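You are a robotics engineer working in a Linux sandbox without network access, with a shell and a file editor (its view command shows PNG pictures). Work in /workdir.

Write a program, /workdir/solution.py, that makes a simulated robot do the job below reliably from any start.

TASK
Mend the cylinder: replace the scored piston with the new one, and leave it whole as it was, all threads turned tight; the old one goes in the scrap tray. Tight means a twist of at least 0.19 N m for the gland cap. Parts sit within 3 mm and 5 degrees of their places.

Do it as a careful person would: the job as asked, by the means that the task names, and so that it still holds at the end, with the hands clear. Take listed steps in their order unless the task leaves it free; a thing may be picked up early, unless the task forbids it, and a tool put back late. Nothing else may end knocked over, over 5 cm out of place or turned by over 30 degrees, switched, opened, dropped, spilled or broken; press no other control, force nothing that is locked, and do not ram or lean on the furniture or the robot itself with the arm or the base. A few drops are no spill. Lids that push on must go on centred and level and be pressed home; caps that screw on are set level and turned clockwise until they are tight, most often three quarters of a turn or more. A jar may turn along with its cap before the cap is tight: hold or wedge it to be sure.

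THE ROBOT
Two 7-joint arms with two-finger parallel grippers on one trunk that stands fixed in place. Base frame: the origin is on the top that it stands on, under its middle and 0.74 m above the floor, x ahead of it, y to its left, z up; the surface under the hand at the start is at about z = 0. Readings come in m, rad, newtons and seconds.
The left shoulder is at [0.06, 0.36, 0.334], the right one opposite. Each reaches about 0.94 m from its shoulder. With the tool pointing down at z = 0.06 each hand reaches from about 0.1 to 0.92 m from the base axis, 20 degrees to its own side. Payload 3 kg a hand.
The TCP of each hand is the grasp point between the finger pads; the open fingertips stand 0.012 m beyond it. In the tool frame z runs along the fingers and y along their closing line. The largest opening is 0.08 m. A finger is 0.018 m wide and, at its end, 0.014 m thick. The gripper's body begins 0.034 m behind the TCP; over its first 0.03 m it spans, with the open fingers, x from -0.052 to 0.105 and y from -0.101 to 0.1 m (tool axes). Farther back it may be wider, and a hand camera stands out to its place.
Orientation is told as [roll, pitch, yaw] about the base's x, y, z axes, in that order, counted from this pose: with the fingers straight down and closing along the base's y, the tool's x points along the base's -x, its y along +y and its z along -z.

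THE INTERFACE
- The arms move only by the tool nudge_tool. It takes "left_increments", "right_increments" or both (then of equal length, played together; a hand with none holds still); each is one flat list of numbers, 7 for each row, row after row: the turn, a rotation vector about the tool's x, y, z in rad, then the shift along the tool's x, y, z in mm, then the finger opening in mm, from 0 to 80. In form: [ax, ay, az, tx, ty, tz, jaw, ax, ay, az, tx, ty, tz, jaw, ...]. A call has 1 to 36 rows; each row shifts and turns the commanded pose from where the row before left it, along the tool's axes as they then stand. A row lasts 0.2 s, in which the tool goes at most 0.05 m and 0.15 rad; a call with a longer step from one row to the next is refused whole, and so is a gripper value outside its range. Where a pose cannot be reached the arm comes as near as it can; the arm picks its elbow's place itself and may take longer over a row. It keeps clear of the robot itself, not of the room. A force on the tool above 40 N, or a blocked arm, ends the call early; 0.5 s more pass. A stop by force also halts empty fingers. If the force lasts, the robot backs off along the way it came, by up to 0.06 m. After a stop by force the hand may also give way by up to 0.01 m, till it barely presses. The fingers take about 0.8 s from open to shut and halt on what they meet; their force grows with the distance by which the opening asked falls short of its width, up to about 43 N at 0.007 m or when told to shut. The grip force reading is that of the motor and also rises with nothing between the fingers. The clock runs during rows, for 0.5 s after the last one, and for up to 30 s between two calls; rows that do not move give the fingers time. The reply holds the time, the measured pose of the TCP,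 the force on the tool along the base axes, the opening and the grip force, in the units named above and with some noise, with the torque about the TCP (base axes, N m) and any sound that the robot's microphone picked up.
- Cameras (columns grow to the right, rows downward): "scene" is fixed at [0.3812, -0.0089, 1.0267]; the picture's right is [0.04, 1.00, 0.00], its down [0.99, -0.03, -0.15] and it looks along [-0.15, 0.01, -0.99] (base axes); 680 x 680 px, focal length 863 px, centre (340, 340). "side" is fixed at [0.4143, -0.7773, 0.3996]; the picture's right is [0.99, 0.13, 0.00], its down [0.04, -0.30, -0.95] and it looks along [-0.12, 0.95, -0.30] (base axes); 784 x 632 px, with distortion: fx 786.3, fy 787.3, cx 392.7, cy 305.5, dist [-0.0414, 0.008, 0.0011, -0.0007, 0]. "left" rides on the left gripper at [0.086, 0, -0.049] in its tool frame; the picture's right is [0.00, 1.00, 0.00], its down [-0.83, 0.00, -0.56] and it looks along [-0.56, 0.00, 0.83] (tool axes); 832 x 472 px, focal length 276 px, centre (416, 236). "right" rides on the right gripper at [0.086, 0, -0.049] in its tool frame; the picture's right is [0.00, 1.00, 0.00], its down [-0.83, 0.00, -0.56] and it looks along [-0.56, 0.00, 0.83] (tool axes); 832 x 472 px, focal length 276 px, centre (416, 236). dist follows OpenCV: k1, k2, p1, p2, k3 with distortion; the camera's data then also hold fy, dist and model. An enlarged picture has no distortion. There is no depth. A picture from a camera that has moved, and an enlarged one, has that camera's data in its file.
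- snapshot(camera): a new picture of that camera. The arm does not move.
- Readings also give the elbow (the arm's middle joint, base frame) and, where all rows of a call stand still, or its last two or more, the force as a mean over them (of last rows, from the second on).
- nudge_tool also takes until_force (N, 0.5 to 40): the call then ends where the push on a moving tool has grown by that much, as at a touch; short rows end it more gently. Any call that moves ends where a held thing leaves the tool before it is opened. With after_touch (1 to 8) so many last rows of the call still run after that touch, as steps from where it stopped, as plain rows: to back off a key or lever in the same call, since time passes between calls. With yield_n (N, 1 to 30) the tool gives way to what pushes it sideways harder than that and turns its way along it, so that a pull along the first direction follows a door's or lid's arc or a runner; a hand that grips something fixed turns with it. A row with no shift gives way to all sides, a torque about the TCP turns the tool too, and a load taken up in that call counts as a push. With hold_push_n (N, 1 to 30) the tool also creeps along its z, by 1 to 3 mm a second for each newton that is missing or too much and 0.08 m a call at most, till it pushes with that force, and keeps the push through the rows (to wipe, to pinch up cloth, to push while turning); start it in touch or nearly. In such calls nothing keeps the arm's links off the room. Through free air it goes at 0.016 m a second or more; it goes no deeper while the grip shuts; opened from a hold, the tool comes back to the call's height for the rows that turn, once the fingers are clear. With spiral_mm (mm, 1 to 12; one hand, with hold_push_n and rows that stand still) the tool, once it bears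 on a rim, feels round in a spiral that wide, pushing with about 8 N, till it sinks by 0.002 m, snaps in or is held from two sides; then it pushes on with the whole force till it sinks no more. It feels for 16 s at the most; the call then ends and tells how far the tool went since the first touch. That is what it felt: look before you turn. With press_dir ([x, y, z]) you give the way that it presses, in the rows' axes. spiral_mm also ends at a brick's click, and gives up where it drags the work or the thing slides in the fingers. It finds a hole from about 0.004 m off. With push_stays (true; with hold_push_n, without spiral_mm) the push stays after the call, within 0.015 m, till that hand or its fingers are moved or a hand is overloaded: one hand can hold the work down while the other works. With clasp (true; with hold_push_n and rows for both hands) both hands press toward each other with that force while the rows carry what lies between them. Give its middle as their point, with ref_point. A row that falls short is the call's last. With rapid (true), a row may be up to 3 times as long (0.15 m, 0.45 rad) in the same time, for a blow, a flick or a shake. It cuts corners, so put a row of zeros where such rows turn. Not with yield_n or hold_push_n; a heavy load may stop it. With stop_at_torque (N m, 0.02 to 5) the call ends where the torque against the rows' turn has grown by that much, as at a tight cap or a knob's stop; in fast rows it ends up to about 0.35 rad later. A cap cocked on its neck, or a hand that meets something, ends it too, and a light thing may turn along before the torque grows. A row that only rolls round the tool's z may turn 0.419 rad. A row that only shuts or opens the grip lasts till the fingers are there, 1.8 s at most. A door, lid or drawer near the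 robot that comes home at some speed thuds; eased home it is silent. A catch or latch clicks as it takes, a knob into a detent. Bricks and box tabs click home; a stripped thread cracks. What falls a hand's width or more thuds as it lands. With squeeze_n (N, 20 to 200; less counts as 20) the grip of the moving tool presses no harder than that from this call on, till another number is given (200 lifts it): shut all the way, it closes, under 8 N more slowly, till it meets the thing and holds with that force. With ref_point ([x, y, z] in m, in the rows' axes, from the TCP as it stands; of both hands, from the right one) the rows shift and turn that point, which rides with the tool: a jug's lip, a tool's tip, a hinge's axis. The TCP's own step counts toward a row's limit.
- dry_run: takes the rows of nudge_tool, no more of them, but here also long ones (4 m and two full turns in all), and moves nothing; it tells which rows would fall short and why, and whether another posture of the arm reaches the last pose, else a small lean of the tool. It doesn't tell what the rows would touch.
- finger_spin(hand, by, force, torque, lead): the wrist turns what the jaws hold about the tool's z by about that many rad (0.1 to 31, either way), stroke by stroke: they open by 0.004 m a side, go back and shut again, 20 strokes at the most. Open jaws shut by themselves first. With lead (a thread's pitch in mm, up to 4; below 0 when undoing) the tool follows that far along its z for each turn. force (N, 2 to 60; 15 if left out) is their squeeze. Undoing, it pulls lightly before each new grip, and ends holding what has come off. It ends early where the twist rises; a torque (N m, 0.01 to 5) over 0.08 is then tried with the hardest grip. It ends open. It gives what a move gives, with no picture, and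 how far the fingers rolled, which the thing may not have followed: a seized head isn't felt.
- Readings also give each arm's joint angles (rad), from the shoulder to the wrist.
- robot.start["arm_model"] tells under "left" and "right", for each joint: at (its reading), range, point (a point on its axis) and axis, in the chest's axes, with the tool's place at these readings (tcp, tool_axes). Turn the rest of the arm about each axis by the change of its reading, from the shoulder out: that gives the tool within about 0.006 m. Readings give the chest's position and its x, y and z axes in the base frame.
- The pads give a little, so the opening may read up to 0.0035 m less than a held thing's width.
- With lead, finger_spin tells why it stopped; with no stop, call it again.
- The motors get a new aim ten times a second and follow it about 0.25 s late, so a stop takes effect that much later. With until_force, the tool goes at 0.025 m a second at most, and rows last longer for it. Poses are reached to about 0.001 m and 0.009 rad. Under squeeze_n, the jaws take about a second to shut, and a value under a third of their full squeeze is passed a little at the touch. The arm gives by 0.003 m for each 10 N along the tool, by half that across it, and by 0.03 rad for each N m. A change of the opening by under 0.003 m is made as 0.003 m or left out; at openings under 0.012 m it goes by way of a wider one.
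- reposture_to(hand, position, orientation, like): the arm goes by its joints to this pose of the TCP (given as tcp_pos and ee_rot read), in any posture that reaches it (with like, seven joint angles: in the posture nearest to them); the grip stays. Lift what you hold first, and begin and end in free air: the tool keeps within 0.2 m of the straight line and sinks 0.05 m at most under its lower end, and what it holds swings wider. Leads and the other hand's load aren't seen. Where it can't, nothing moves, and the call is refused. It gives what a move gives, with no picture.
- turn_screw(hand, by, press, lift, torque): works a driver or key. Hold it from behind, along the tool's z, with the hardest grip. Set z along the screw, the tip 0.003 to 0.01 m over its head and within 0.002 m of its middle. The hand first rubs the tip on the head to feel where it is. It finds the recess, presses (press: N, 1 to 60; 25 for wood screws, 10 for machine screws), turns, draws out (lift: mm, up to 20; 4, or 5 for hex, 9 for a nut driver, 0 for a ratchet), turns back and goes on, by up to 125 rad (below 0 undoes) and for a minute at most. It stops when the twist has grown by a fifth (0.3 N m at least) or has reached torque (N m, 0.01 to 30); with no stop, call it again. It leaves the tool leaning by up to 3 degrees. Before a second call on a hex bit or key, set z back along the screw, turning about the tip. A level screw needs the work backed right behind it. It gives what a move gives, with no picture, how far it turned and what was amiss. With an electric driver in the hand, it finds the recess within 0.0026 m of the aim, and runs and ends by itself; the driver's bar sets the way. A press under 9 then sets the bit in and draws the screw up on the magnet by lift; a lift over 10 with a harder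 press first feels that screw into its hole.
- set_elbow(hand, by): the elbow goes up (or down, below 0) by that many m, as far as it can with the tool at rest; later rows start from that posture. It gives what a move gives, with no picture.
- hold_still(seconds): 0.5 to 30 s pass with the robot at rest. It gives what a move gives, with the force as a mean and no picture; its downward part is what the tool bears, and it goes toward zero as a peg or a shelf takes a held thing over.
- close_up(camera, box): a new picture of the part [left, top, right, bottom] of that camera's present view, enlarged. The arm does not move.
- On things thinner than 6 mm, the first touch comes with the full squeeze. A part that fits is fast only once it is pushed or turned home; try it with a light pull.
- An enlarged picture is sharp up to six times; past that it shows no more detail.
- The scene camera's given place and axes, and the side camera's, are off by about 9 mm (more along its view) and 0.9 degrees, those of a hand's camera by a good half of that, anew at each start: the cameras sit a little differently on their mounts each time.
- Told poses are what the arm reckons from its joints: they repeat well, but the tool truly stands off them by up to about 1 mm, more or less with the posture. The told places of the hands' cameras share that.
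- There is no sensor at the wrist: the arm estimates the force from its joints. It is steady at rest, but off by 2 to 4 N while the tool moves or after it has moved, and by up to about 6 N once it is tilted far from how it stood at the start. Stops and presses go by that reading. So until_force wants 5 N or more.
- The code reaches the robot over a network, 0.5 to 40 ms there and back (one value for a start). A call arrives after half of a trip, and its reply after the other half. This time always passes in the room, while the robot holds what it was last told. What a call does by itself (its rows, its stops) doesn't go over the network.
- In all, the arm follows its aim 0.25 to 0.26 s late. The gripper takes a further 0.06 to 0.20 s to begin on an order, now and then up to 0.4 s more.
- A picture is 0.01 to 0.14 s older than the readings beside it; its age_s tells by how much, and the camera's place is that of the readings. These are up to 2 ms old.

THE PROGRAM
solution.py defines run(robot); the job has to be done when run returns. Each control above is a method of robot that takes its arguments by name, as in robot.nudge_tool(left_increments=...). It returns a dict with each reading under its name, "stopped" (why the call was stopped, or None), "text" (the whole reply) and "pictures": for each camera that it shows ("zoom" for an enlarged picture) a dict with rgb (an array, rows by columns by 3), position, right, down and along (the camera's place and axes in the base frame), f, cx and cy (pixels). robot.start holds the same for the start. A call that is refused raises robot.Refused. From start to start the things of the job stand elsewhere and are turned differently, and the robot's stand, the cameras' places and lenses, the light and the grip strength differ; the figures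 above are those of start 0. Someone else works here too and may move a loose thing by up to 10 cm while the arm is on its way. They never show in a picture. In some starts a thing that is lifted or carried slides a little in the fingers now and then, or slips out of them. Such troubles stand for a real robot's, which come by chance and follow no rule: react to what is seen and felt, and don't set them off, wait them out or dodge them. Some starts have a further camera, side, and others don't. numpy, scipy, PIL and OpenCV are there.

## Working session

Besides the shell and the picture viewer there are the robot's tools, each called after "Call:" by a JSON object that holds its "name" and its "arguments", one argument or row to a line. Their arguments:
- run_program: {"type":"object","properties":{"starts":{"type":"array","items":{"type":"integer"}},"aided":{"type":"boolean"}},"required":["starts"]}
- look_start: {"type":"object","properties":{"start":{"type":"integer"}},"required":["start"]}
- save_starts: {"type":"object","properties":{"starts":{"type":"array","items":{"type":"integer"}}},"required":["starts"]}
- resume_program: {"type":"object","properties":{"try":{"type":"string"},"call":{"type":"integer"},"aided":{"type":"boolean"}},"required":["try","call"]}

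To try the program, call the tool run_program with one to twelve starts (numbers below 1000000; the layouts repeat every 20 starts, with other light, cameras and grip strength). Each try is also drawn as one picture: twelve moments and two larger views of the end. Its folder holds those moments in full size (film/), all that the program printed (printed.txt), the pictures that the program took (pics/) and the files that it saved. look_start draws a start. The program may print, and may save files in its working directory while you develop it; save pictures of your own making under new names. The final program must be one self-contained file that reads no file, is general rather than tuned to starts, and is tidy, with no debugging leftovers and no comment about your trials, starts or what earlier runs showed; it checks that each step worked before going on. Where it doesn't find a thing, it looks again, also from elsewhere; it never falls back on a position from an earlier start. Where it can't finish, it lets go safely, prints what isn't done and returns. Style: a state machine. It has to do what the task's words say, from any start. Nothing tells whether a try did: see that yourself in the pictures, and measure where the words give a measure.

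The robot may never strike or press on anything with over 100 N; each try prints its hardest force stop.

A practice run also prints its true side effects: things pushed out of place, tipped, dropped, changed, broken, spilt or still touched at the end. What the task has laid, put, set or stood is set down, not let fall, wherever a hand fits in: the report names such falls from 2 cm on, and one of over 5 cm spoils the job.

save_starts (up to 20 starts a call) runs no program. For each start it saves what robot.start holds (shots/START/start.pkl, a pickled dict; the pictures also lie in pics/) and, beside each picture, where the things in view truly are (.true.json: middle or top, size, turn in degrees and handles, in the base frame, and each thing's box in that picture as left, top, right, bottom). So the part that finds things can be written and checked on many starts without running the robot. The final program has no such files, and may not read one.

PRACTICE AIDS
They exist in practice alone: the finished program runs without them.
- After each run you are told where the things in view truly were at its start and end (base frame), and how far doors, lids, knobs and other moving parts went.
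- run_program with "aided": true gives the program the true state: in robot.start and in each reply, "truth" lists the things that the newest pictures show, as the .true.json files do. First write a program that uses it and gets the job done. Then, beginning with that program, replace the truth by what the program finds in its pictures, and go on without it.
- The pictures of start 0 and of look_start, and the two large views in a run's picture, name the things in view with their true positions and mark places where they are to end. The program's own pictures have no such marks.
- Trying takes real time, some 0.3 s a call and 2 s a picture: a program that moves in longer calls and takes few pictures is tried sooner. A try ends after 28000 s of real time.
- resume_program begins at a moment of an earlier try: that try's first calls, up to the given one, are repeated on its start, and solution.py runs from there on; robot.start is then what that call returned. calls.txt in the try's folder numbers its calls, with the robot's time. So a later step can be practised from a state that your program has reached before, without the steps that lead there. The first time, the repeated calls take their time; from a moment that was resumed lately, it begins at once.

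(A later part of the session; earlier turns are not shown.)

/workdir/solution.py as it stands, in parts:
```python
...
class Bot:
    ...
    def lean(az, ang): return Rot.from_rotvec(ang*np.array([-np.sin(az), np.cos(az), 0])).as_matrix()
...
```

View /workdir/pics/m.png

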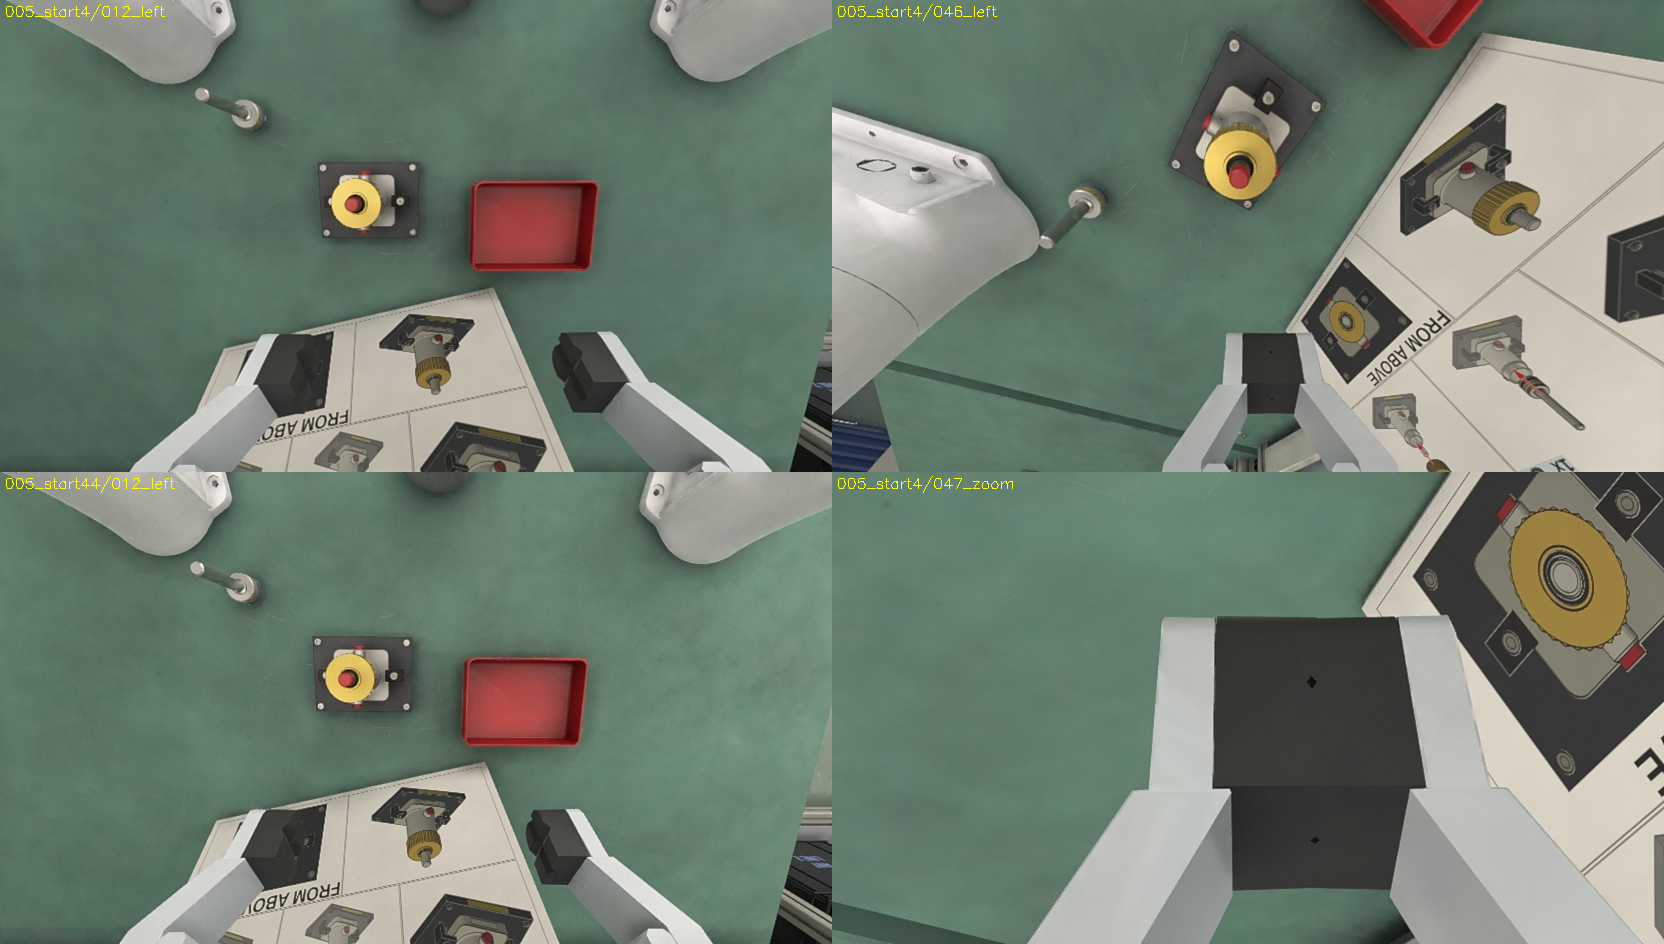

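```bash
cd /workdir; cat > dev/lib1.py <<'EOF'
import numpy as np, cv2, pickle
from scipy.spatial.transform import Rotation as Rot
np.set_printoptions(precision=4, suppress=True, linewidth=160)
R0 = np.diag([-1.0, 1.0, -1.0])
def ori(yaw, lean=(0, 0)):
    return Rot.from_rotvec([-lean[1], lean[0], 0]).as_matrix() @ Rot.from_euler("z", yaw).as_matrix() @ R0
class Hand:
    def __init__(s, robot, side):
        s.r, s.h, s.last, s.yaw = robot, side, dict(robot.start), 0.0
        s.jaw = 80.0; s.sync()
    def read(s, k): return np.array(s.last[s.h + "_" + k])
    def sync(s):
        s.pos = s.read("tcp_pos"); R = Rot.from_euler("xyz", s.read("ee_rot")).as_matrix()
        up = R[:, 2]; n = np.hypot(up[0], up[1])
        s.lean = up[:2] / max(n, 1e-9) * np.arctan2(n, up[2])
        Z = Rot.from_rotvec([-s.lean[1], s.lean[0], 0]).as_matrix().T @ R
        y = np.arctan2(Z[1, 0], Z[0, 0]); s.yaw += (y - s.yaw + np.pi) % (2*np.pi) - np.pi
    def call(s, name, tag="", **kw):
        r = getattr(s.r, name)(**kw); s.last.update(r); h = s.h
        if "t" in r and name not in ("snapshot", "close_up"):
            extra = [l for l in r["text"].split("\n") if not l.startswith(("left", "right", "chest", "t:", "stopped"))]
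            print(tag or name, {k: v for k, v in kw.items() if "incr" not in k} or "", "t", r["t"], "p", r[h+"_tcp_pos"], r[h+"_ee_rot"], "F", r[h+"_wrist_force"], "Tz", r[h+"_torque"][2], "op", r[h+"_opening"], r[h+"_gripper_force"], "q7", r[h+"_joint angles"][6], r["stopped"] or "", extra or "")
        return r
    def plan(s, pos=None, yaw=None, lean=None, jaw=None, step=0.04, turn=None, dz=0, still=0):
        p1 = (s.pos if pos is None else np.array(pos, float)) + [0, 0, dz]
        y1 = s.yaw if yaw is None else yaw; l1 = s.lean if lean is None else np.array(lean, float)
        if jaw is not None: s.jaw = jaw
        roll = np.allclose(l1, s.lean)
        ang = abs(y1 - s.yaw) + np.linalg.norm(l1 - s.lean)
        n = max(1, int(np.ceil(max(np.linalg.norm(p1 - s.pos)/step, ang/(turn or (0.4 if roll and np.allclose(p1[:2], s.pos[:2]) else 0.14))) - 1e-9)))
        rows = []; Ra = ori(s.yaw, s.lean)
        for i in range(1, n+1):
            Rb = ori(s.yaw + (y1-s.yaw)*i/n, s.lean + (l1-s.lean)*i/n)
            rows.append([*np.round(Rot.from_matrix(Ra.T @ Rb).as_rotvec(), 6), *np.round(Ra.T @ (p1-s.pos)/n*1000, 4), s.jaw]); Ra = Rb
        s.pos, s.yaw, s.lean = p1, y1, l1
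        return rows + [[0]*6 + [s.jaw]]*still
    def play(s, rows, tag="", **kw):
        for i in range(0, len(rows), 36):
            r = s.call("nudge_tool", tag, **{s.h+"_increments": [float(x) for row in rows[i:i+36] for x in row]}, **kw)
            if r["stopped"]: break
        if r["stopped"] or "hold_push_n" in kw or "yield_n" in kw:
            print("      planned", s.pos, round(s.yaw, 3)); s.sync()
        return r
    def go(s, tag="", opts={}, **kw): return s.play(s.plan(**kw), tag, **opts)
    def truth(s, name, key="centre"):
        for t in s.last["truth"]:
            if t["name"] == name and key in t: return t
    def show(s, *names):
        for n in names:
            t = s.truth(n); print("      truth", n, t and (t["centre"], t["yaw"], t["tilt"], t["foot_top_z"]))
    def look(s, tag, P=None, half=0.05):
        r = s.call("snapshot", camera=s.h); cam = r["pictures"][s.h]; z = None
        if P is not None: z = zoom(s, s.h, cam, P, half)
        pickle.dump(dict(cam=cam, zoom=z, pos=s.read("tcp_pos"), rot=s.read("ee_rot"), truth=s.last.get("truth")), open(f"v_{tag}.pkl", "wb"))
def project(cam, P):
    d = np.asarray(P, float) - cam["position"]
    z = d @ cam["along"]
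    return np.stack([cam["cx"] + cam["f"]*(d @ cam["right"])/z, cam["cy"] + cam["f"]*(d @ cam["down"])/z], -1)
def zoom(b, camname, cam, P, half):
    c = project(cam, P); z = (np.asarray(P)-cam["position"]) @ cam["along"]; r = cam["f"]*half/z
    H, W = cam["rgb"].shape[:2]
    box = [max(0,int(c[0]-r)), max(0,int(c[1]-r)), min(W,int(c[0]+r)), min(H,int(c[1]+r))]
    return b.call("close_up", camera=camname, box=box)["pictures"]["zoom"]
def both(L, Rr, a, b):
    n = max(len(a), len(b)); a += [[0]*6+[L.jaw]]*(n-len(a)); b += [[0]*6+[Rr.jaw]]*(n-len(b))
    r = L.call("nudge_tool", "both", left_increments=[float(x) for w in a for x in w], right_increments=[float(x) for w in b for x in w]); Rr.last.update(r)
EOF
cat > dev/e4.py <<'EOF'
def run(robot):
    L, R = Hand(robot, "left"), Hand(robot, "right")
    side = robot.start["pictures"]["side"]
    C = np.array(L.truth("gland cap")["centre"]); T = np.array(L.truth("scrap tray")["centre"])
    at = lambda p, z: [p[0], p[1], z]
    both(L, R, L.plan(pos=at(L.pos, max(L.pos[2], 0.33))) + L.plan(pos=[0.327, -0.03, 0.33], yaw=0, lean=(0.44, 0)),
         R.plan(pos=at(R.pos, max(R.pos[2], 0.34))) + R.plan(pos=[0.45, -0.6, 0.4], yaw=-0.5, lean=(0, 0)))
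    L.look("survey")
    L.go(pos=at(C, 0.17), yaw=0, lean=(0, 0)); L.look("c0", at(C, 0.1))
    q7 = L.read("joint angles")[6]; lo, hi = -3.3 - q7, 1.75 - q7
    for i, y in enumerate((lo/3, 2*lo/3, lo)):
        L.go(yaw=y); L.look(f"c{i+1}", at(C, 0.1))
    L.go(pos=at(C, 0.092), step=0.025, jaw=70)
    L.go("grip", jaw=0)
    for i in range(6):
        L.go("break", yaw=L.yaw + 0.03)
    L.show("gland cap")
    lead = 0.0015/(2*np.pi)
    for k in range(6):
        L.go("undo", yaw=hi, dz=(hi-L.yaw)*lead); L.show("gland cap")
        if k >= 2:
            z0 = L.pos[2]
            r = L.go("pull", dz=0.008, step=0.004, opts=dict(until_force=10)); L.show("gland cap")
            if not r["stopped"]: break
            L.go("back", pos=at(C, z0), lean=(0, 0))
        L.play(L.plan(jaw=68) + L.plan(yaw=lo) + L.plan(still=0) + L.plan(jaw=0), "regrip")
    L.go("lift", pos=at(C, 0.15), step=0.015); L.show("gland cap", "scored piston")
    zoom(L, "side", side, at(C, 0.1), 0.08)
    L.look("capheld")
    S = np.array([C[0]-0.05, C[1]-0.16, 0])
    L.go(pos=at(S, 0.16), yaw=0); L.go(pos=at(S, 0.035))
    L.go("setdown", pos=at(S, 0.010), step=0.005, opts=dict(until_force=6)); L.show("gland cap")
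    L.go(jaw=80); L.go(pos=at(S, 0.17)); L.look("cap0", at(S, 0.02)); L.show("gland cap")
    L.go(pos=at(C, 0.16), lean=(0, 0), jaw=40); L.look("old0", at(C, 0.1))
    zoom(L, "side", side, at(C, 0.09), 0.06)
    L.go(pos=at(C, 0.108), step=0.02); L.go("grip", jaw=0)
    for i in range(3): L.go("pull", dz=0.003)
    L.show("scored piston")
    for i in range(4): L.go("pull", dz=0.018, step=0.006)
    L.go("pull", pos=at(C, 0.215)); L.show("scored piston"); L.look("oldheld", at(C, 0.15))
    zoom(L, "side", side, at(C, 0.14), 0.09)
    L.go(pos=at(T, 0.215)); L.go(pos=at(T, 0.10))
    L.go("setdown", pos=at(T, 0.075), step=0.005, opts=dict(until_force=6)); L.show("scored piston")
    L.go(jaw=50); L.go(pos=at(T, 0.18)); L.look("tray", at(T, 0.04), 0.1); L.show("scored piston")
    L.go(pos=at(C, 0.18), lean=(0, 0)); L.look("bore", at(C, 0.08))
    L.go(pos=[0.327, -0.03, 0.33], lean=(0.44, 0), jaw=80); L.look("survey2")
    P = np.array(L.truth("new piston")["centre"])
    L.go(pos=at(P, 0.16), lean=(0, 0)); L.look("new0", at(P, 0.05), 0.06)
    L.go(pos=at(P, 0.11)); L.look("new1", at(P, 0.05), 0.06)
    L.go(pos=at(P, 0.082), step=0.02, jaw=40); L.go("grip", jaw=0); L.show("new piston")
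    L.go(pos=at(P, 0.2)); L.look("newheld", at(P, 0.15)); L.show("new piston")
    L.go(pos=at(C, 0.2)); L.look("newover", at(C, 0.12)); L.show("new piston")
    L.go(pos=at(C, 0.183))
    for z in (0.175, 0.168, 0.16, 0.145, 0.125, 0.112, 0.104):
        r = L.go("insert", pos=at(L.pos, z), step=0.005, opts=dict(until_force=12)); L.show("new piston")
        if r["stopped"]:
            zoom(L, "side", side, at(C, 0.11), 0.07)
            if L.pos[2] > 0.112:
                L.play(L.plan(still=9), "spiral", hold_push_n=20, spiral_mm=3); L.show("new piston")
            if L.pos[2] < 0.112: break
    L.go(jaw=50); L.go(pos=at(C, 0.17), lean=(0, 0)); L.look("newin", at(C, 0.1)); L.show("new piston")
EOF
cat dev/lib1.py dev/e4.py > solution.py; python3 -c "import solution"
```

```text
(no output)
```

Call:
{"name": "run_program", "arguments": {
  "starts": [0],
  "aided": true
}}

```text
start 0: the program ran to its end; ended at 99 s after 98 calls; force stops 0; side effects: none; picture: runs/006_start0/film.png
truly, at the start (base frame, m): new piston middle [0.381, -0.172, 0.047], turned 179.0 degrees; gland cap middle [0.285, 0.0, 0.087], turned -90.0 degrees; scored piston middle [0.285, 0.0, 0.073], turned -90.0 degrees; scrap tray top [0.32, 0.22, 0.004], turned -90.0 degrees; leaflet middle [0.601, -0.064, 0.133], turned -71.0 degrees; scrap tray middle [0.32, 0.22, 0.018], turned -90.0 degrees
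truly, at the end (base frame, m): new piston middle [0.285, 0.0, 0.073], turned 179.0 degrees; gland cap middle [0.235, -0.159, 0.013], turned -59.0 degrees; scored piston middle [0.321, 0.22, 0.051], turned -90.0 degrees; scrap tray top [0.32, 0.22, 0.004], turned -90.0 degrees; scrap tray middle [0.32, 0.22, 0.018], turned -90.0 degrees; leaflet middle [0.601, -0.064, 0.133], turned -71.0 degrees
0.381, -0.172, 0.047], 179.0, 0, [0.0, 0.094])
nudge_tool  t 86.7 p [0.3819, -0.1715, 0.1993] [0.0, 0.005, 0.005] F [0.5, 1.0, -1.8] Tz -0.17 op 0.014 43.1 q7 0.833  
      truth new piston ([0.381, -0.172, 0.165], 179.0, 0, [0.118, 0.212])
nudge_tool  t 88.5 p [0.2859, -0.0004, 0.1998] [0.002, 0.002, 0.005] F [0.8, 0.7, 0.0] Tz -0.01 op 0.014 43.5 q7 1.148  
      truth new piston ([0.285, -0.001, 0.166], 179.0, 0, [0.119, 0.213])
nudge_tool  t 89.3 p [0.2861, -0.0, 0.1833] [0.0, 0.002, 0.005] F [0.2, 0.3, 0.5] Tz 0.05 op 0.014 42.9 q7 1.119  
insert {'until_force': 12} t 90.3 p [0.2861, -0.0006, 0.1743] [0.002, 0.002, 0.005] F [0.3, 0.7, -0.5] Tz 0.08 op 0.014 43.1 q7 1.1  
      truth new piston ([0.285, -0.001, 0.14], 179.0, 0, [0.093, 0.188])
insert {'until_force': 12} t 91.2 p [0.2863, -0.0004, 0.1676] [0.002, 0.002, 0.005] F [0.5, 0.9, -1.2] Tz 0.04 op 0.014 42.8 q7 1.084  
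      truth new piston ([0.285, -0.001, 0.133], 179.0, 0, [0.086, 0.181])
insert {'until_force': 12} t 92.2 p [0.286, -0.0002, 0.1597] [0.002, 0.002, 0.005] F [0.7, 1.6, -0.6] Tz 0.01 op 0.014 43.0 q7 1.063  
      truth new piston ([0.285, 0.0, 0.126], 179.0, 0, [0.078, 0.173])
insert {'until_force': 12} t 93.3 p [0.2859, -0.0, 0.1445] [0.002, 0.002, 0.005] F [-0.7, 1.0, 0.1] Tz 0.1 op 0.014 43.0 q7 1.016  
      truth new piston ([0.285, 0.0, 0.11], 179.0, 0, [0.063, 0.158])
insert {'until_force': 12} t 94.6 p [0.286, 0.0, 0.1247] [0.002, 0.002, 0.005] F [-0.6, 0.1, -0.8] Tz 0.07 op 0.014 42.9 q7 0.939  
      truth new piston ([0.285, 0.0, 0.091], 179.0, 0, [0.043, 0.138])
insert {'until_force': 12} t 95.8 p [0.2858, -0.0001, 0.1116] [0.002, 0.002, 0.005] F [0.3, 0.4, -1.3] Tz 0.04 op 0.014 42.9 q7 0.883  
      truth new piston ([0.285, 0.0, 0.077], 179.0, 0, [0.03, 0.125])
insert {'until_force': 12} t 96.9 p [0.2861, 0.0002, 0.1068] [0.002, 0.002, 0.005] F [-0.4, -0.4, 0.6] Tz 0.06 op 0.014 43.1 q7 0.864 stopped in row 2 (left hand): the force on the tool changed by as much as was asked; the commanded pose now lies on the row's line, as far along as the tool got 
      planned [0.285 0.    0.104] 0.001
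      truth new piston ([0.285, 0.0, 0.073], 179.0, 0, [0.026, 0.12])
nudge_tool  t 98.1 p [0.2861, 0.0002, 0.1067] [0.002, 0.002, 0.005] F [-0.2, -0.6, 0.5] Tz 0.04 op 0.05 0.1 q7 0.864  
nudge_tool  t 99.0 p [0.2848, -0.0002, 0.1699] [0.002, 0.002, 0.005] F [-0.7, 0.1, 0.9] Tz -0.09 op 0.05 0.1 q7 1.093  
      truth new piston ([0.285, 0.0, 0.073], 179.0, 0, [0.026, 0.12])
```

```bash
cd /workdir; d=$(ls -d runs/* | tail -1); ls $d; cut -c1-300 $d/printed.txt | sed 's/nudge_tool//'
```

```text
calls.txt
film
film.png
pics
printed.txt
solution.py
v_bore.pkl
v_c0.pkl
v_c1.pkl
v_c2.pkl
v_c3.pkl
v_cap0.pkl
v_capheld.pkl
v_new0.pkl
v_new1.pkl
v_newheld.pkl
v_newin.pkl
v_newover.pkl
v_old0.pkl
v_oldheld.pkl
v_survey.pkl
v_survey2.pkl
v_tray.pkl
both  t 2.9 p [0.326, -0.0301, 0.3303] [0.002, 0.44, 0.0] F [-0.5, -0.1, -1.0] Tz -0.06 op 0.08 0.0 q7 0.717  
  t 4.5 p [0.2844, -0.0005, 0.1703] [-0.001, 0.0, 0.001] F [-0.3, 0.2, 1.3] Tz -0.04 op 0.08 0.0 q7 0.951  
  t 6.0 p [0.2845, 0.0001, 0.1699] [-0.002, -0.005, -1.422] F [1.6, 0.2, 1.5] Tz -0.16 op 0.08 0.1 q7 -0.468  
  t 7.4 p [0.2848, -0.0003, 0.1697] [0.0, 0.001, -2.841] F [0.1, 0.2, 1.8] Tz 0.05 op 0.08 0.2 q7 -1.866  
  t 8.8 p [0.2846, -0.0003, 0.1698] [0.004, 0.003, 2.027] F [0.1, 0.0, 0.9] Tz 0.01 op 0.08 0.0 q7 -3.283  
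  t 10.3 p [0.2843, -0.0006, 0.092] [0.003, 0.001, 2.028] F [-0.1, 0.7, 1.3] Tz 0.06 op 0.07 0.1 q7 -3.152  
grip  t 11.9 p [0.2854, 0.0001, 0.0922] [0.002, 0.003, 2.031] F [3.3, 0.6, 1.8] Tz 0.01 op 0.0538 42.6 q7 -3.15  
break  t 12.7 p [0.2854, 0.0001, 0.0922] [0.002, 0.005, 2.049] F [3.7, 0.3, 1.9] Tz -0.25 op 0.0537 42.6 q7 -3.131  
break  t 13.4 p [0.2854, 0.0001, 0.0923] [0.002, 0.005, 2.081] F [3.8, 0.5, 1.7] Tz -0.26 op 0.0537 42.7 q7 -3.1  
break  t 14.1 p [0.2854, 0.0001, 0.0923] [0.002, 0.005, 2.112] F [4.0, 0.2, 1.4] Tz -0.2 op 0.0537 43.1 q7 -3.07  
break  t 14.9 p [0.2854, 0.0002, 0.0923] [0.0, 0.002, 2.145] F [3.2, 0.7, 1.4] Tz -0.18 op 0.0537 42.3 q7 -3.037  
break  t 15.6 p [0.2854, 0.0002, 0.0923] [0.0, 0.002, 2.173] F [3.0, 0.1, 1.0] Tz -0.1 op 0.0537 43.1 q7 -3.007  
break  t 16.4 p [0.2854, 0.0002, 0.0923] [-0.002, 0.002, 2.202] F [4.1, 0.5, 0.9] Tz -0.09 op 0.0537 42.6 q7 -2.978  
      truth gland cap ([0.285, 0.0, 0.087], -81.0, 0, [0.074, 0.1])
undo  t 19.5 p [0.2853, 0.0003, 0.0935] [0.0, -0.003, 0.803] F [4.1, 2.3, 2.1] Tz -0.03 op 0.0537 42.1 q7 1.709  
      truth gland cap ([0.285, 0.0, 0.088], -161.0, 0, [0.075, 0.101])
regrip  t 25.0 p [0.2854, 0.0002, 0.0933] [0.004, -0.002, 2.03] F [3.4, 1.2, 1.4] Tz -0.06 op 0.0536 43.1 q7 -3.121  
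undo  t 28.1 p [0.2854, 0.0003, 0.0943] [0.004, -0.005, 0.796] F [5.2, 2.5, 1.4] Tz -0.06 op 0.0535 43.0 q7 1.716  
      truth gland cap ([0.285, 0.0, 0.09], 128.0, 0, [0.077, 0.103])
regrip  t 33.6 p [0.2856, -0.0, 0.0943] [-0.001, 0.0, 2.03] F [3.3, -0.2, 0.8] Tz 0.03 op 0.0531 42.7 q7 -3.119  
undo  t 36.8 p [0.2851, 0.0002, 0.0956] [-0.002, 0.0, 0.796] F [1.8, 1.3, 2.9] Tz -0.01 op 0.0531 42.6 q7 1.731  
      truth gland cap ([0.285, 0.0, 0.091], 58.0, 0, [0.078, 0.104])
pull {'until_force': 10} t 37.7 p [0.2851, 0.0002, 0.0957] [-0.002, 0.0, 0.794] F [1.6, 1.2, 2.2] Tz -0.02 op 0.0531 42.2 q7 1.73 stopped in row 2 (left hand): the force on the tool changed by as much as was asked; the commanded pose now lies on the row's line, as far along as the tool got 
      planned [0.285  0.     0.1036] 0.799
      truth gland cap ([0.285, 0.0, 0.091], 58.0, 0, [0.078, 0.104])
back  t 38.4 p [0.2851, 0.0002, 0.0957] [-0.002, 0.0, 0.796] F [4.4, 4.3, 2.7] Tz -0.06 op 0.0531 42.6 q7 1.731  
regrip  t 43.9 p [0.2855, 0.0, 0.0959] [-0.002, -0.002, 2.033] F [3.1, 0.8, 0.1] Tz -0.06 op 0.0532 42.6 q7 -3.103  
undo  t 47.0 p [0.2849, -0.0003, 0.0968] [0.0, -0.004, 0.803] F [0.0, 0.9, 1.5] Tz 0.0 op 0.0532 42.8 q7 1.772  
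      truth gland cap ([0.285, 0.0, 0.092], -13.0, 0, [0.079, 0.105])
pull {'until_force': 10} t 48.0 p [0.2848, -0.0003, 0.1046] [0.002, -0.003, 0.8] F [-0.2, 0.7, -0.7] Tz -0.1 op 0.0532 43.2 q7 1.778  
      truth gland cap ([0.285, 0.0, 0.1], -13.0, 0, [0.086, 0.113])
lift  t 49.3 p [0.2841, 0.0003, 0.1502] [0.002, -0.003, 0.8] F [-0.7, 1.0, -0.4] Tz -0.21 op 0.0532 42.9 q7 1.826  
      truth gland cap ([0.284, 0.0, 0.145], -13.0, 0, [0.132, 0.158])
      truth scored piston ([0.285, 0.0, 0.073], -90.0, 0, [0.026, 0.12])
  t 51.1 p [0.2347, -0.1605, 0.1603] [0.0, 0.003, -0.002] F [0.5, 0.5, 0.5] Tz -0.12 op 0.0532 42.9 q7 1.211  
  t 52.5 p [0.2349, -0.1604, 0.0357] [-0.002, 0.002, 0.002] F [0.3, -0.2, -0.7] Tz 0.11 op 0.0532 42.5 q7 1.185  
setdown {'until_force': 6} t 54.1 p [0.2353, -0.1608, 0.0179] [0.0, 0.003, 0.002] F [1.4, -0.7, 1.2] Tz 0.17 op 0.0531 42.1 q7 1.183 stopped in row 5 (left hand): the force on the tool changed by as much as was asked; the commanded pose now lies on the row's line, as far along as the tool got 
      planned [ 0.235 -0.16   0.01 ] 0
      truth gland cap ([0.235, -0.161, 0.013], -58.0, 0, [0.0, 0.026])
  t 55.3 p [0.2352, -0.1599, 0.0178] [0.0, 0.003, 0.002] F [1.0, -0.8, 1.6] Tz 0.15 op 0.08 0.1 q7 1.182  
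  t 56.6 p [0.2339, -0.1591, 0.1698] [0.0, 0.002, 0.002] F [0.1, -0.5, -0.2] Tz -0.05 op 0.08 0.0 q7 1.225  
      truth gland cap ([0.235, -0.159, 0.013], -59.0, 0, [0.0, 0.026])
  t 58.3 p [0.2837, 0.0008, 0.1604] [-0.006, 0.003, 0.0] F [-0.5, 0.3, 1.0] Tz -0.14 op 0.04 0.0 q7 1.018  
  t 59.5 p [0.2841, 0.0005, 0.1081] [0.002, -0.003, 0.002] F [-0.9, 0.5, 1.8] Tz -0.08 op 0.04 0.0 q7 0.995  
grip  t 60.7 p [0.2841, 0.0005, 0.1081] [0.002, -0.003, 0.002] F [-0.8, 0.4, 1.9] Tz -0.08 op 0.014 43.0 q7 0.995  
pull  t 61.4 p [0.2838, 0.0007, 0.111] [0.0, -0.003, 0.002] F [-1.0, 0.5, 0.3] Tz -0.18 op 0.014 42.8 q7 0.997  
pull  t 62.2 p [0.2842, 0.0006, 0.114] [0.0, -0.003, 0.002] F [-0.7, 0.8, 0.3] Tz -0.21 op 0.014 43.2 q7 1.0  
pull  t 62.9 p [0.2839, 0.0007, 0.1171] [0.002, -0.003, 0.002] F [-0.4, 0.7, -0.5] Tz -0.27 op 0.014 43.1 q7 1.004  
      truth scored piston ([0.285, 0.0, 0.082], -90.0, 0, [0.035, 0.129])
pull  t 64.0 p [0.2837, 0.0009, 0.1351] [0.0, -0.003, 0.002] F [0.8, 0.8, -0.5] Tz -0.07 op 0.014 42.6 q7 1.018  
pull  t 65.2 p [0.284, 0.0009, 0.1538] [0.002, -0.003, 0.002] F [0.3, 0.1, -0.4] Tz -0.1 op 0.014 42.9 q7 1.026  
pull  t 66.3 p [0.284, 0.001, 0.1711] [0.002, -0.003, 0.002] F [-0.8, 0.0, -0.7] Tz -0.15 op 0.014 43.2 q7 1.035  
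pull  t 67.4 p [0.2833, 0.001, 0.1894] [0.0, -0.003, 0.002] F [0.9, 0.4, -0.8] Tz -0.12 op 0.014 42.8 q7 1.042  
pull  t 68.2 p [0.2843, 0.0006, 0.2155] [0.002, -0.003, 0.002] F [-0.4, -1.3, -0.8] Tz -0.2 op 0.014 43.2 q7 1.061  
      truth scored piston ([0.285, 0.0, 0.18], -90.0, 0, [0.133, 0.227])
  t 70.1 p [0.3188, 0.2207, 0.2157] [-0.002, -0.003, 0.0] F [-1.0, 0.0, 0.7] Tz 0.13 op 0.014 43.2 q7 0.747  
  t 71.2 p [0.3186, 0.2213, 0.1008] [0.0, -0.003, 0.0] F [0.6, 0.1, -0.6] Tz 0.17 op 0.014 43.2 q7 0.843  
setdown {'until_force': 6} t 72.7 p [0.3186, 0.2208, 0.0862] [0.0, -0.003, 0.001] F [0.9, 1.2, 2.0] Tz 0.08 op 0.014 42.7 q7 0.78 stopped in row 5 (left hand): the force on the tool changed by as much as was asked; the commanded pose now lies on the row's line, as far along as the tool got 
      planned [0.32  0.22  0.075] 0.002
      truth scored piston ([0.32, 0.22, 0.051], -90.0, 0, [0.004, 0.098])
  t 73.8 p [0.3191, 0.2209, 0.0861] [0.0, -0.003, 0.0] F [0.9, 0.3, 1.4] Tz 0.07 op 0.05 0.1 q7 0.778  
  t 75.7 p [0.321, 0.2195, 0.1801] [0.0, -0.003, 0.0] F [0.6, -0.8, 1.0] Tz -0.12 op 0.05 0.1 q7 0.873  
      truth scored piston ([0.321, 0.22, 0.051], -90.0, 0, [0.004, 0.098])
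  t 78.3 p [0.2868, -0.0001, 0.1799] [0.0, -0.003, 0.0] F [-0.3, 0.0, 0.1] Tz 0.01 op 0.05 0.1 q7 1.075  
  t 80.5 p [0.3288, -0.03, 0.3302] [0.004, 0.443, 0.003] F [0.0, -0.7, 0.7] Tz -0.14 op 0.08 0.0 q7 0.752  
  t 82.2 p [0.3822, -0.172, 0.1594] [0.002, 0.007, 0.005] F [0.2, -0.3, 1.7] Tz 0.09 op 0.08 0.1 q7 0.799  
  t 83.4 p [0.3823, -0.172, 0.1094] [0.0, 0.005, 0.005] F [0.0, 1.2, 1.2] Tz 0.01 op 0.08 0.1 q7 0.764  
  t 84.5 p [0.3818, -0.1719, 0.0812] [-0.001, 0.005, 0.005] F [-1.0, 0.9, 1.3] Tz 0.05 op 0.04 0.0 q7 0.73  
grip  t 85.6 p [0.3818, -0.1718, 0.0811] [-0.001, 0.005, 0.005] F [-1.3, 1.1, 1.1] Tz 0.07 op 0.014 42.3 q7 0.73  
      truth new piston ([0.381, -0.172, 0.047], 179.0, 0, [0.0, 0.094])
  t 86.7 p [0.3819, -0.1715, 0.1993] [0.0, 0.005, 0.005] F [0.5, 1.0, -1.8] Tz -0.17 op 0.014 43.1 q7 0.833  
      truth new piston ([0.381, -0.172, 0.165], 179.0, 0, [0.118, 0.212])
  t 88.5 p [0.2859, -0.0004, 0.1998] [0.002, 0.002, 0.005] F [0.8, 0.7, 0.0] Tz -0.01 op 0.014 43.5 q7 1.148  
      truth new piston ([0.285, -0.001, 0.166], 179.0, 0, [0.119, 0.213])
  t 89.3 p [0.2861, -0.0, 0.1833] [0.0, 0.002, 0.005] F [0.2, 0.3, 0.5] Tz 0.05 op 0.014 42.9 q7 1.119  
insert {'until_force': 12} t 90.3 p [0.2861, -0.0006, 0.1743] [0.002, 0.002, 0.005] F [0.3, 0.7, -0.5] Tz 0.08 op 0.014 43.1 q7 1.1  
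      truth new piston ([0.285, -0.001, 0.14], 179.0, 0, [0.093, 0.188])
insert {'until_force': 12} t 91.2 p [0.2863, -0.0004, 0.1676] [0.002, 0.002, 0.005] F [0.5, 0.9, -1.2] Tz 0.04 op 0.014 42.8 q7 1.084  
      truth new piston ([0.285, -0.001, 0.133], 179.0, 0, [0.086, 0.181])
insert {'until_force': 12} t 92.2 p [0.286, -0.0002, 0.1597] [0.002, 0.002, 0.005] F [0.7, 1.6, -0.6] Tz 0.01 op 0.014 43.0 q7 1.063  
      truth new piston ([0.285, 0.0, 0.126], 179.0, 0, [0.078, 0.173])
insert {'until_force': 12} t 93.3 p [0.2859, -0.0, 0.1445] [0.002, 0.002, 0.005] F [-0.7, 1.0, 0.1] Tz 0.1 op 0.014 43.0 q7 1.016  
      truth new piston ([0.285, 0.0, 0.11], 179.0, 0, [0.063, 0.158])
insert {'until_force': 12} t 94.6 p [0.286, 0.0, 0.1247] [0.002, 0.002, 0.005] F [-0.6, 0.1, -0.8] Tz 0.07 op 0.014 42.9 q7 0.939  
      truth new piston ([0.285, 0.0, 0.091], 179.0, 0, [0.043, 0.138])
insert {'until_force': 12} t 95.8 p [0.2858, -0.0001, 0.1116] [0.002, 0.002, 0.005] F [0.3, 0.4, -1.3] Tz 0.04 op 0.014 42.9 q7 0.883  
      truth new piston ([0.285, 0.0, 0.077], 179.0, 0, [0.03, 0.125])
insert {'until_force': 12} t 96.9 p [0.2861, 0.0002, 0.1068] [0.002, 0.002, 0.005] F [-0.4, -0.4, 0.6] Tz 0.06 op 0.014 43.1 q7 0.864 stopped in row 2 (left hand): the force on the tool changed by as much as was asked; the commanded pose now lies on the row's line, as far along as the tool got 
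      planned [0.285 0.    0.104] 0.001
      truth new piston ([0.285, 0.0, 0.073], 179.0, 0, [0.026, 0.12])
  t 98.1 p [0.2861, 0.0002, 0.1067] [0.002, 0.002, 0.005] F [-0.2, -0.6, 0.5] Tz 0.04 op 0.05 0.1 q7 0.864  
  t 99.0 p [0.2848, -0.0002, 0.1699] [0.002, 0.002, 0.005] F [-0.7, 0.1, 0.9] Tz -0.09 op 0.05 0.1 q7 1.093  
      truth new piston ([0.285, 0.0, 0.073], 179.0, 0, [0.026, 0.12])
```

```bash
cd /workdir; cat > dev/vm.py <<'EOF'
import sys, pickle, cv2, numpy as np
# vm.py out cols width key files...
out, cols, w, key = sys.argv[1], int(sys.argv[2]), int(sys.argv[3]), sys.argv[4]
ims = []
for f in sys.argv[5:]:
    v = pickle.load(open(f, "rb")); c = v.get(key) or v["cam"]
    im = c["rgb"][:, :, ::-1].copy()
    im = cv2.resize(im, (w, int(im.shape[0]*w/im.shape[1])), interpolation=cv2.INTER_AREA)
    cv2.putText(im, "/".join(f.split("/")[-2:])[:-4], (4,16), 0, 0.5, (0,255,255), 1); ims.append(im)
rows = []
for i in range(0, len(ims), cols):
    r = ims[i:i+cols]; H = max(x.shape[0] for x in r)
    r = [np.pad(x, ((0,H-x.shape[0]),(0,0),(0,0))) for x in r] + [np.zeros((H,w,3),np.uint8)]*(cols-len(r))
    rows.append(np.hstack(r))
cv2.imwrite(out, np.vstack(rows))
EOF
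d=runs/006_start0; python3 dev/vm.py pics/m.png 3 660 zoom $d/v_{c0,c1,c3,capheld,cap0,old0,oldheld,tray,bore,new0,new1,newheld,newover,newin,survey2}.pkl; ls $d/pics/*zoom.png | tr '\n' ' '
```

```text
runs/006_start0/pics/005_zoom.png runs/006_start0/pics/009_zoom.png runs/006_start0/pics/012_zoom.png runs/006_start0/pics/015_zoom.png runs/006_start0/pics/041_zoom.png runs/006_start0/pics/050_zoom.png runs/006_start0/pics/053_zoom.png runs/006_start0/pics/054_zoom.png runs/006_start0/pics/068_zoom.png runs/006_start0/pics/069_zoom.png runs/006_start0/pics/077_zoom.png runs/006_start0/pics/081_zoom.png runs/006_start0/pics/086_zoom.png runs/006_start0/pics/090_zoom.png runs/006_start0/pics/095_zoom.png runs/006_start0/pics/099_zoom.png runs/006_start0/pics/109_zoom.png runs/006_start0/pics/113_zoom.png 
```

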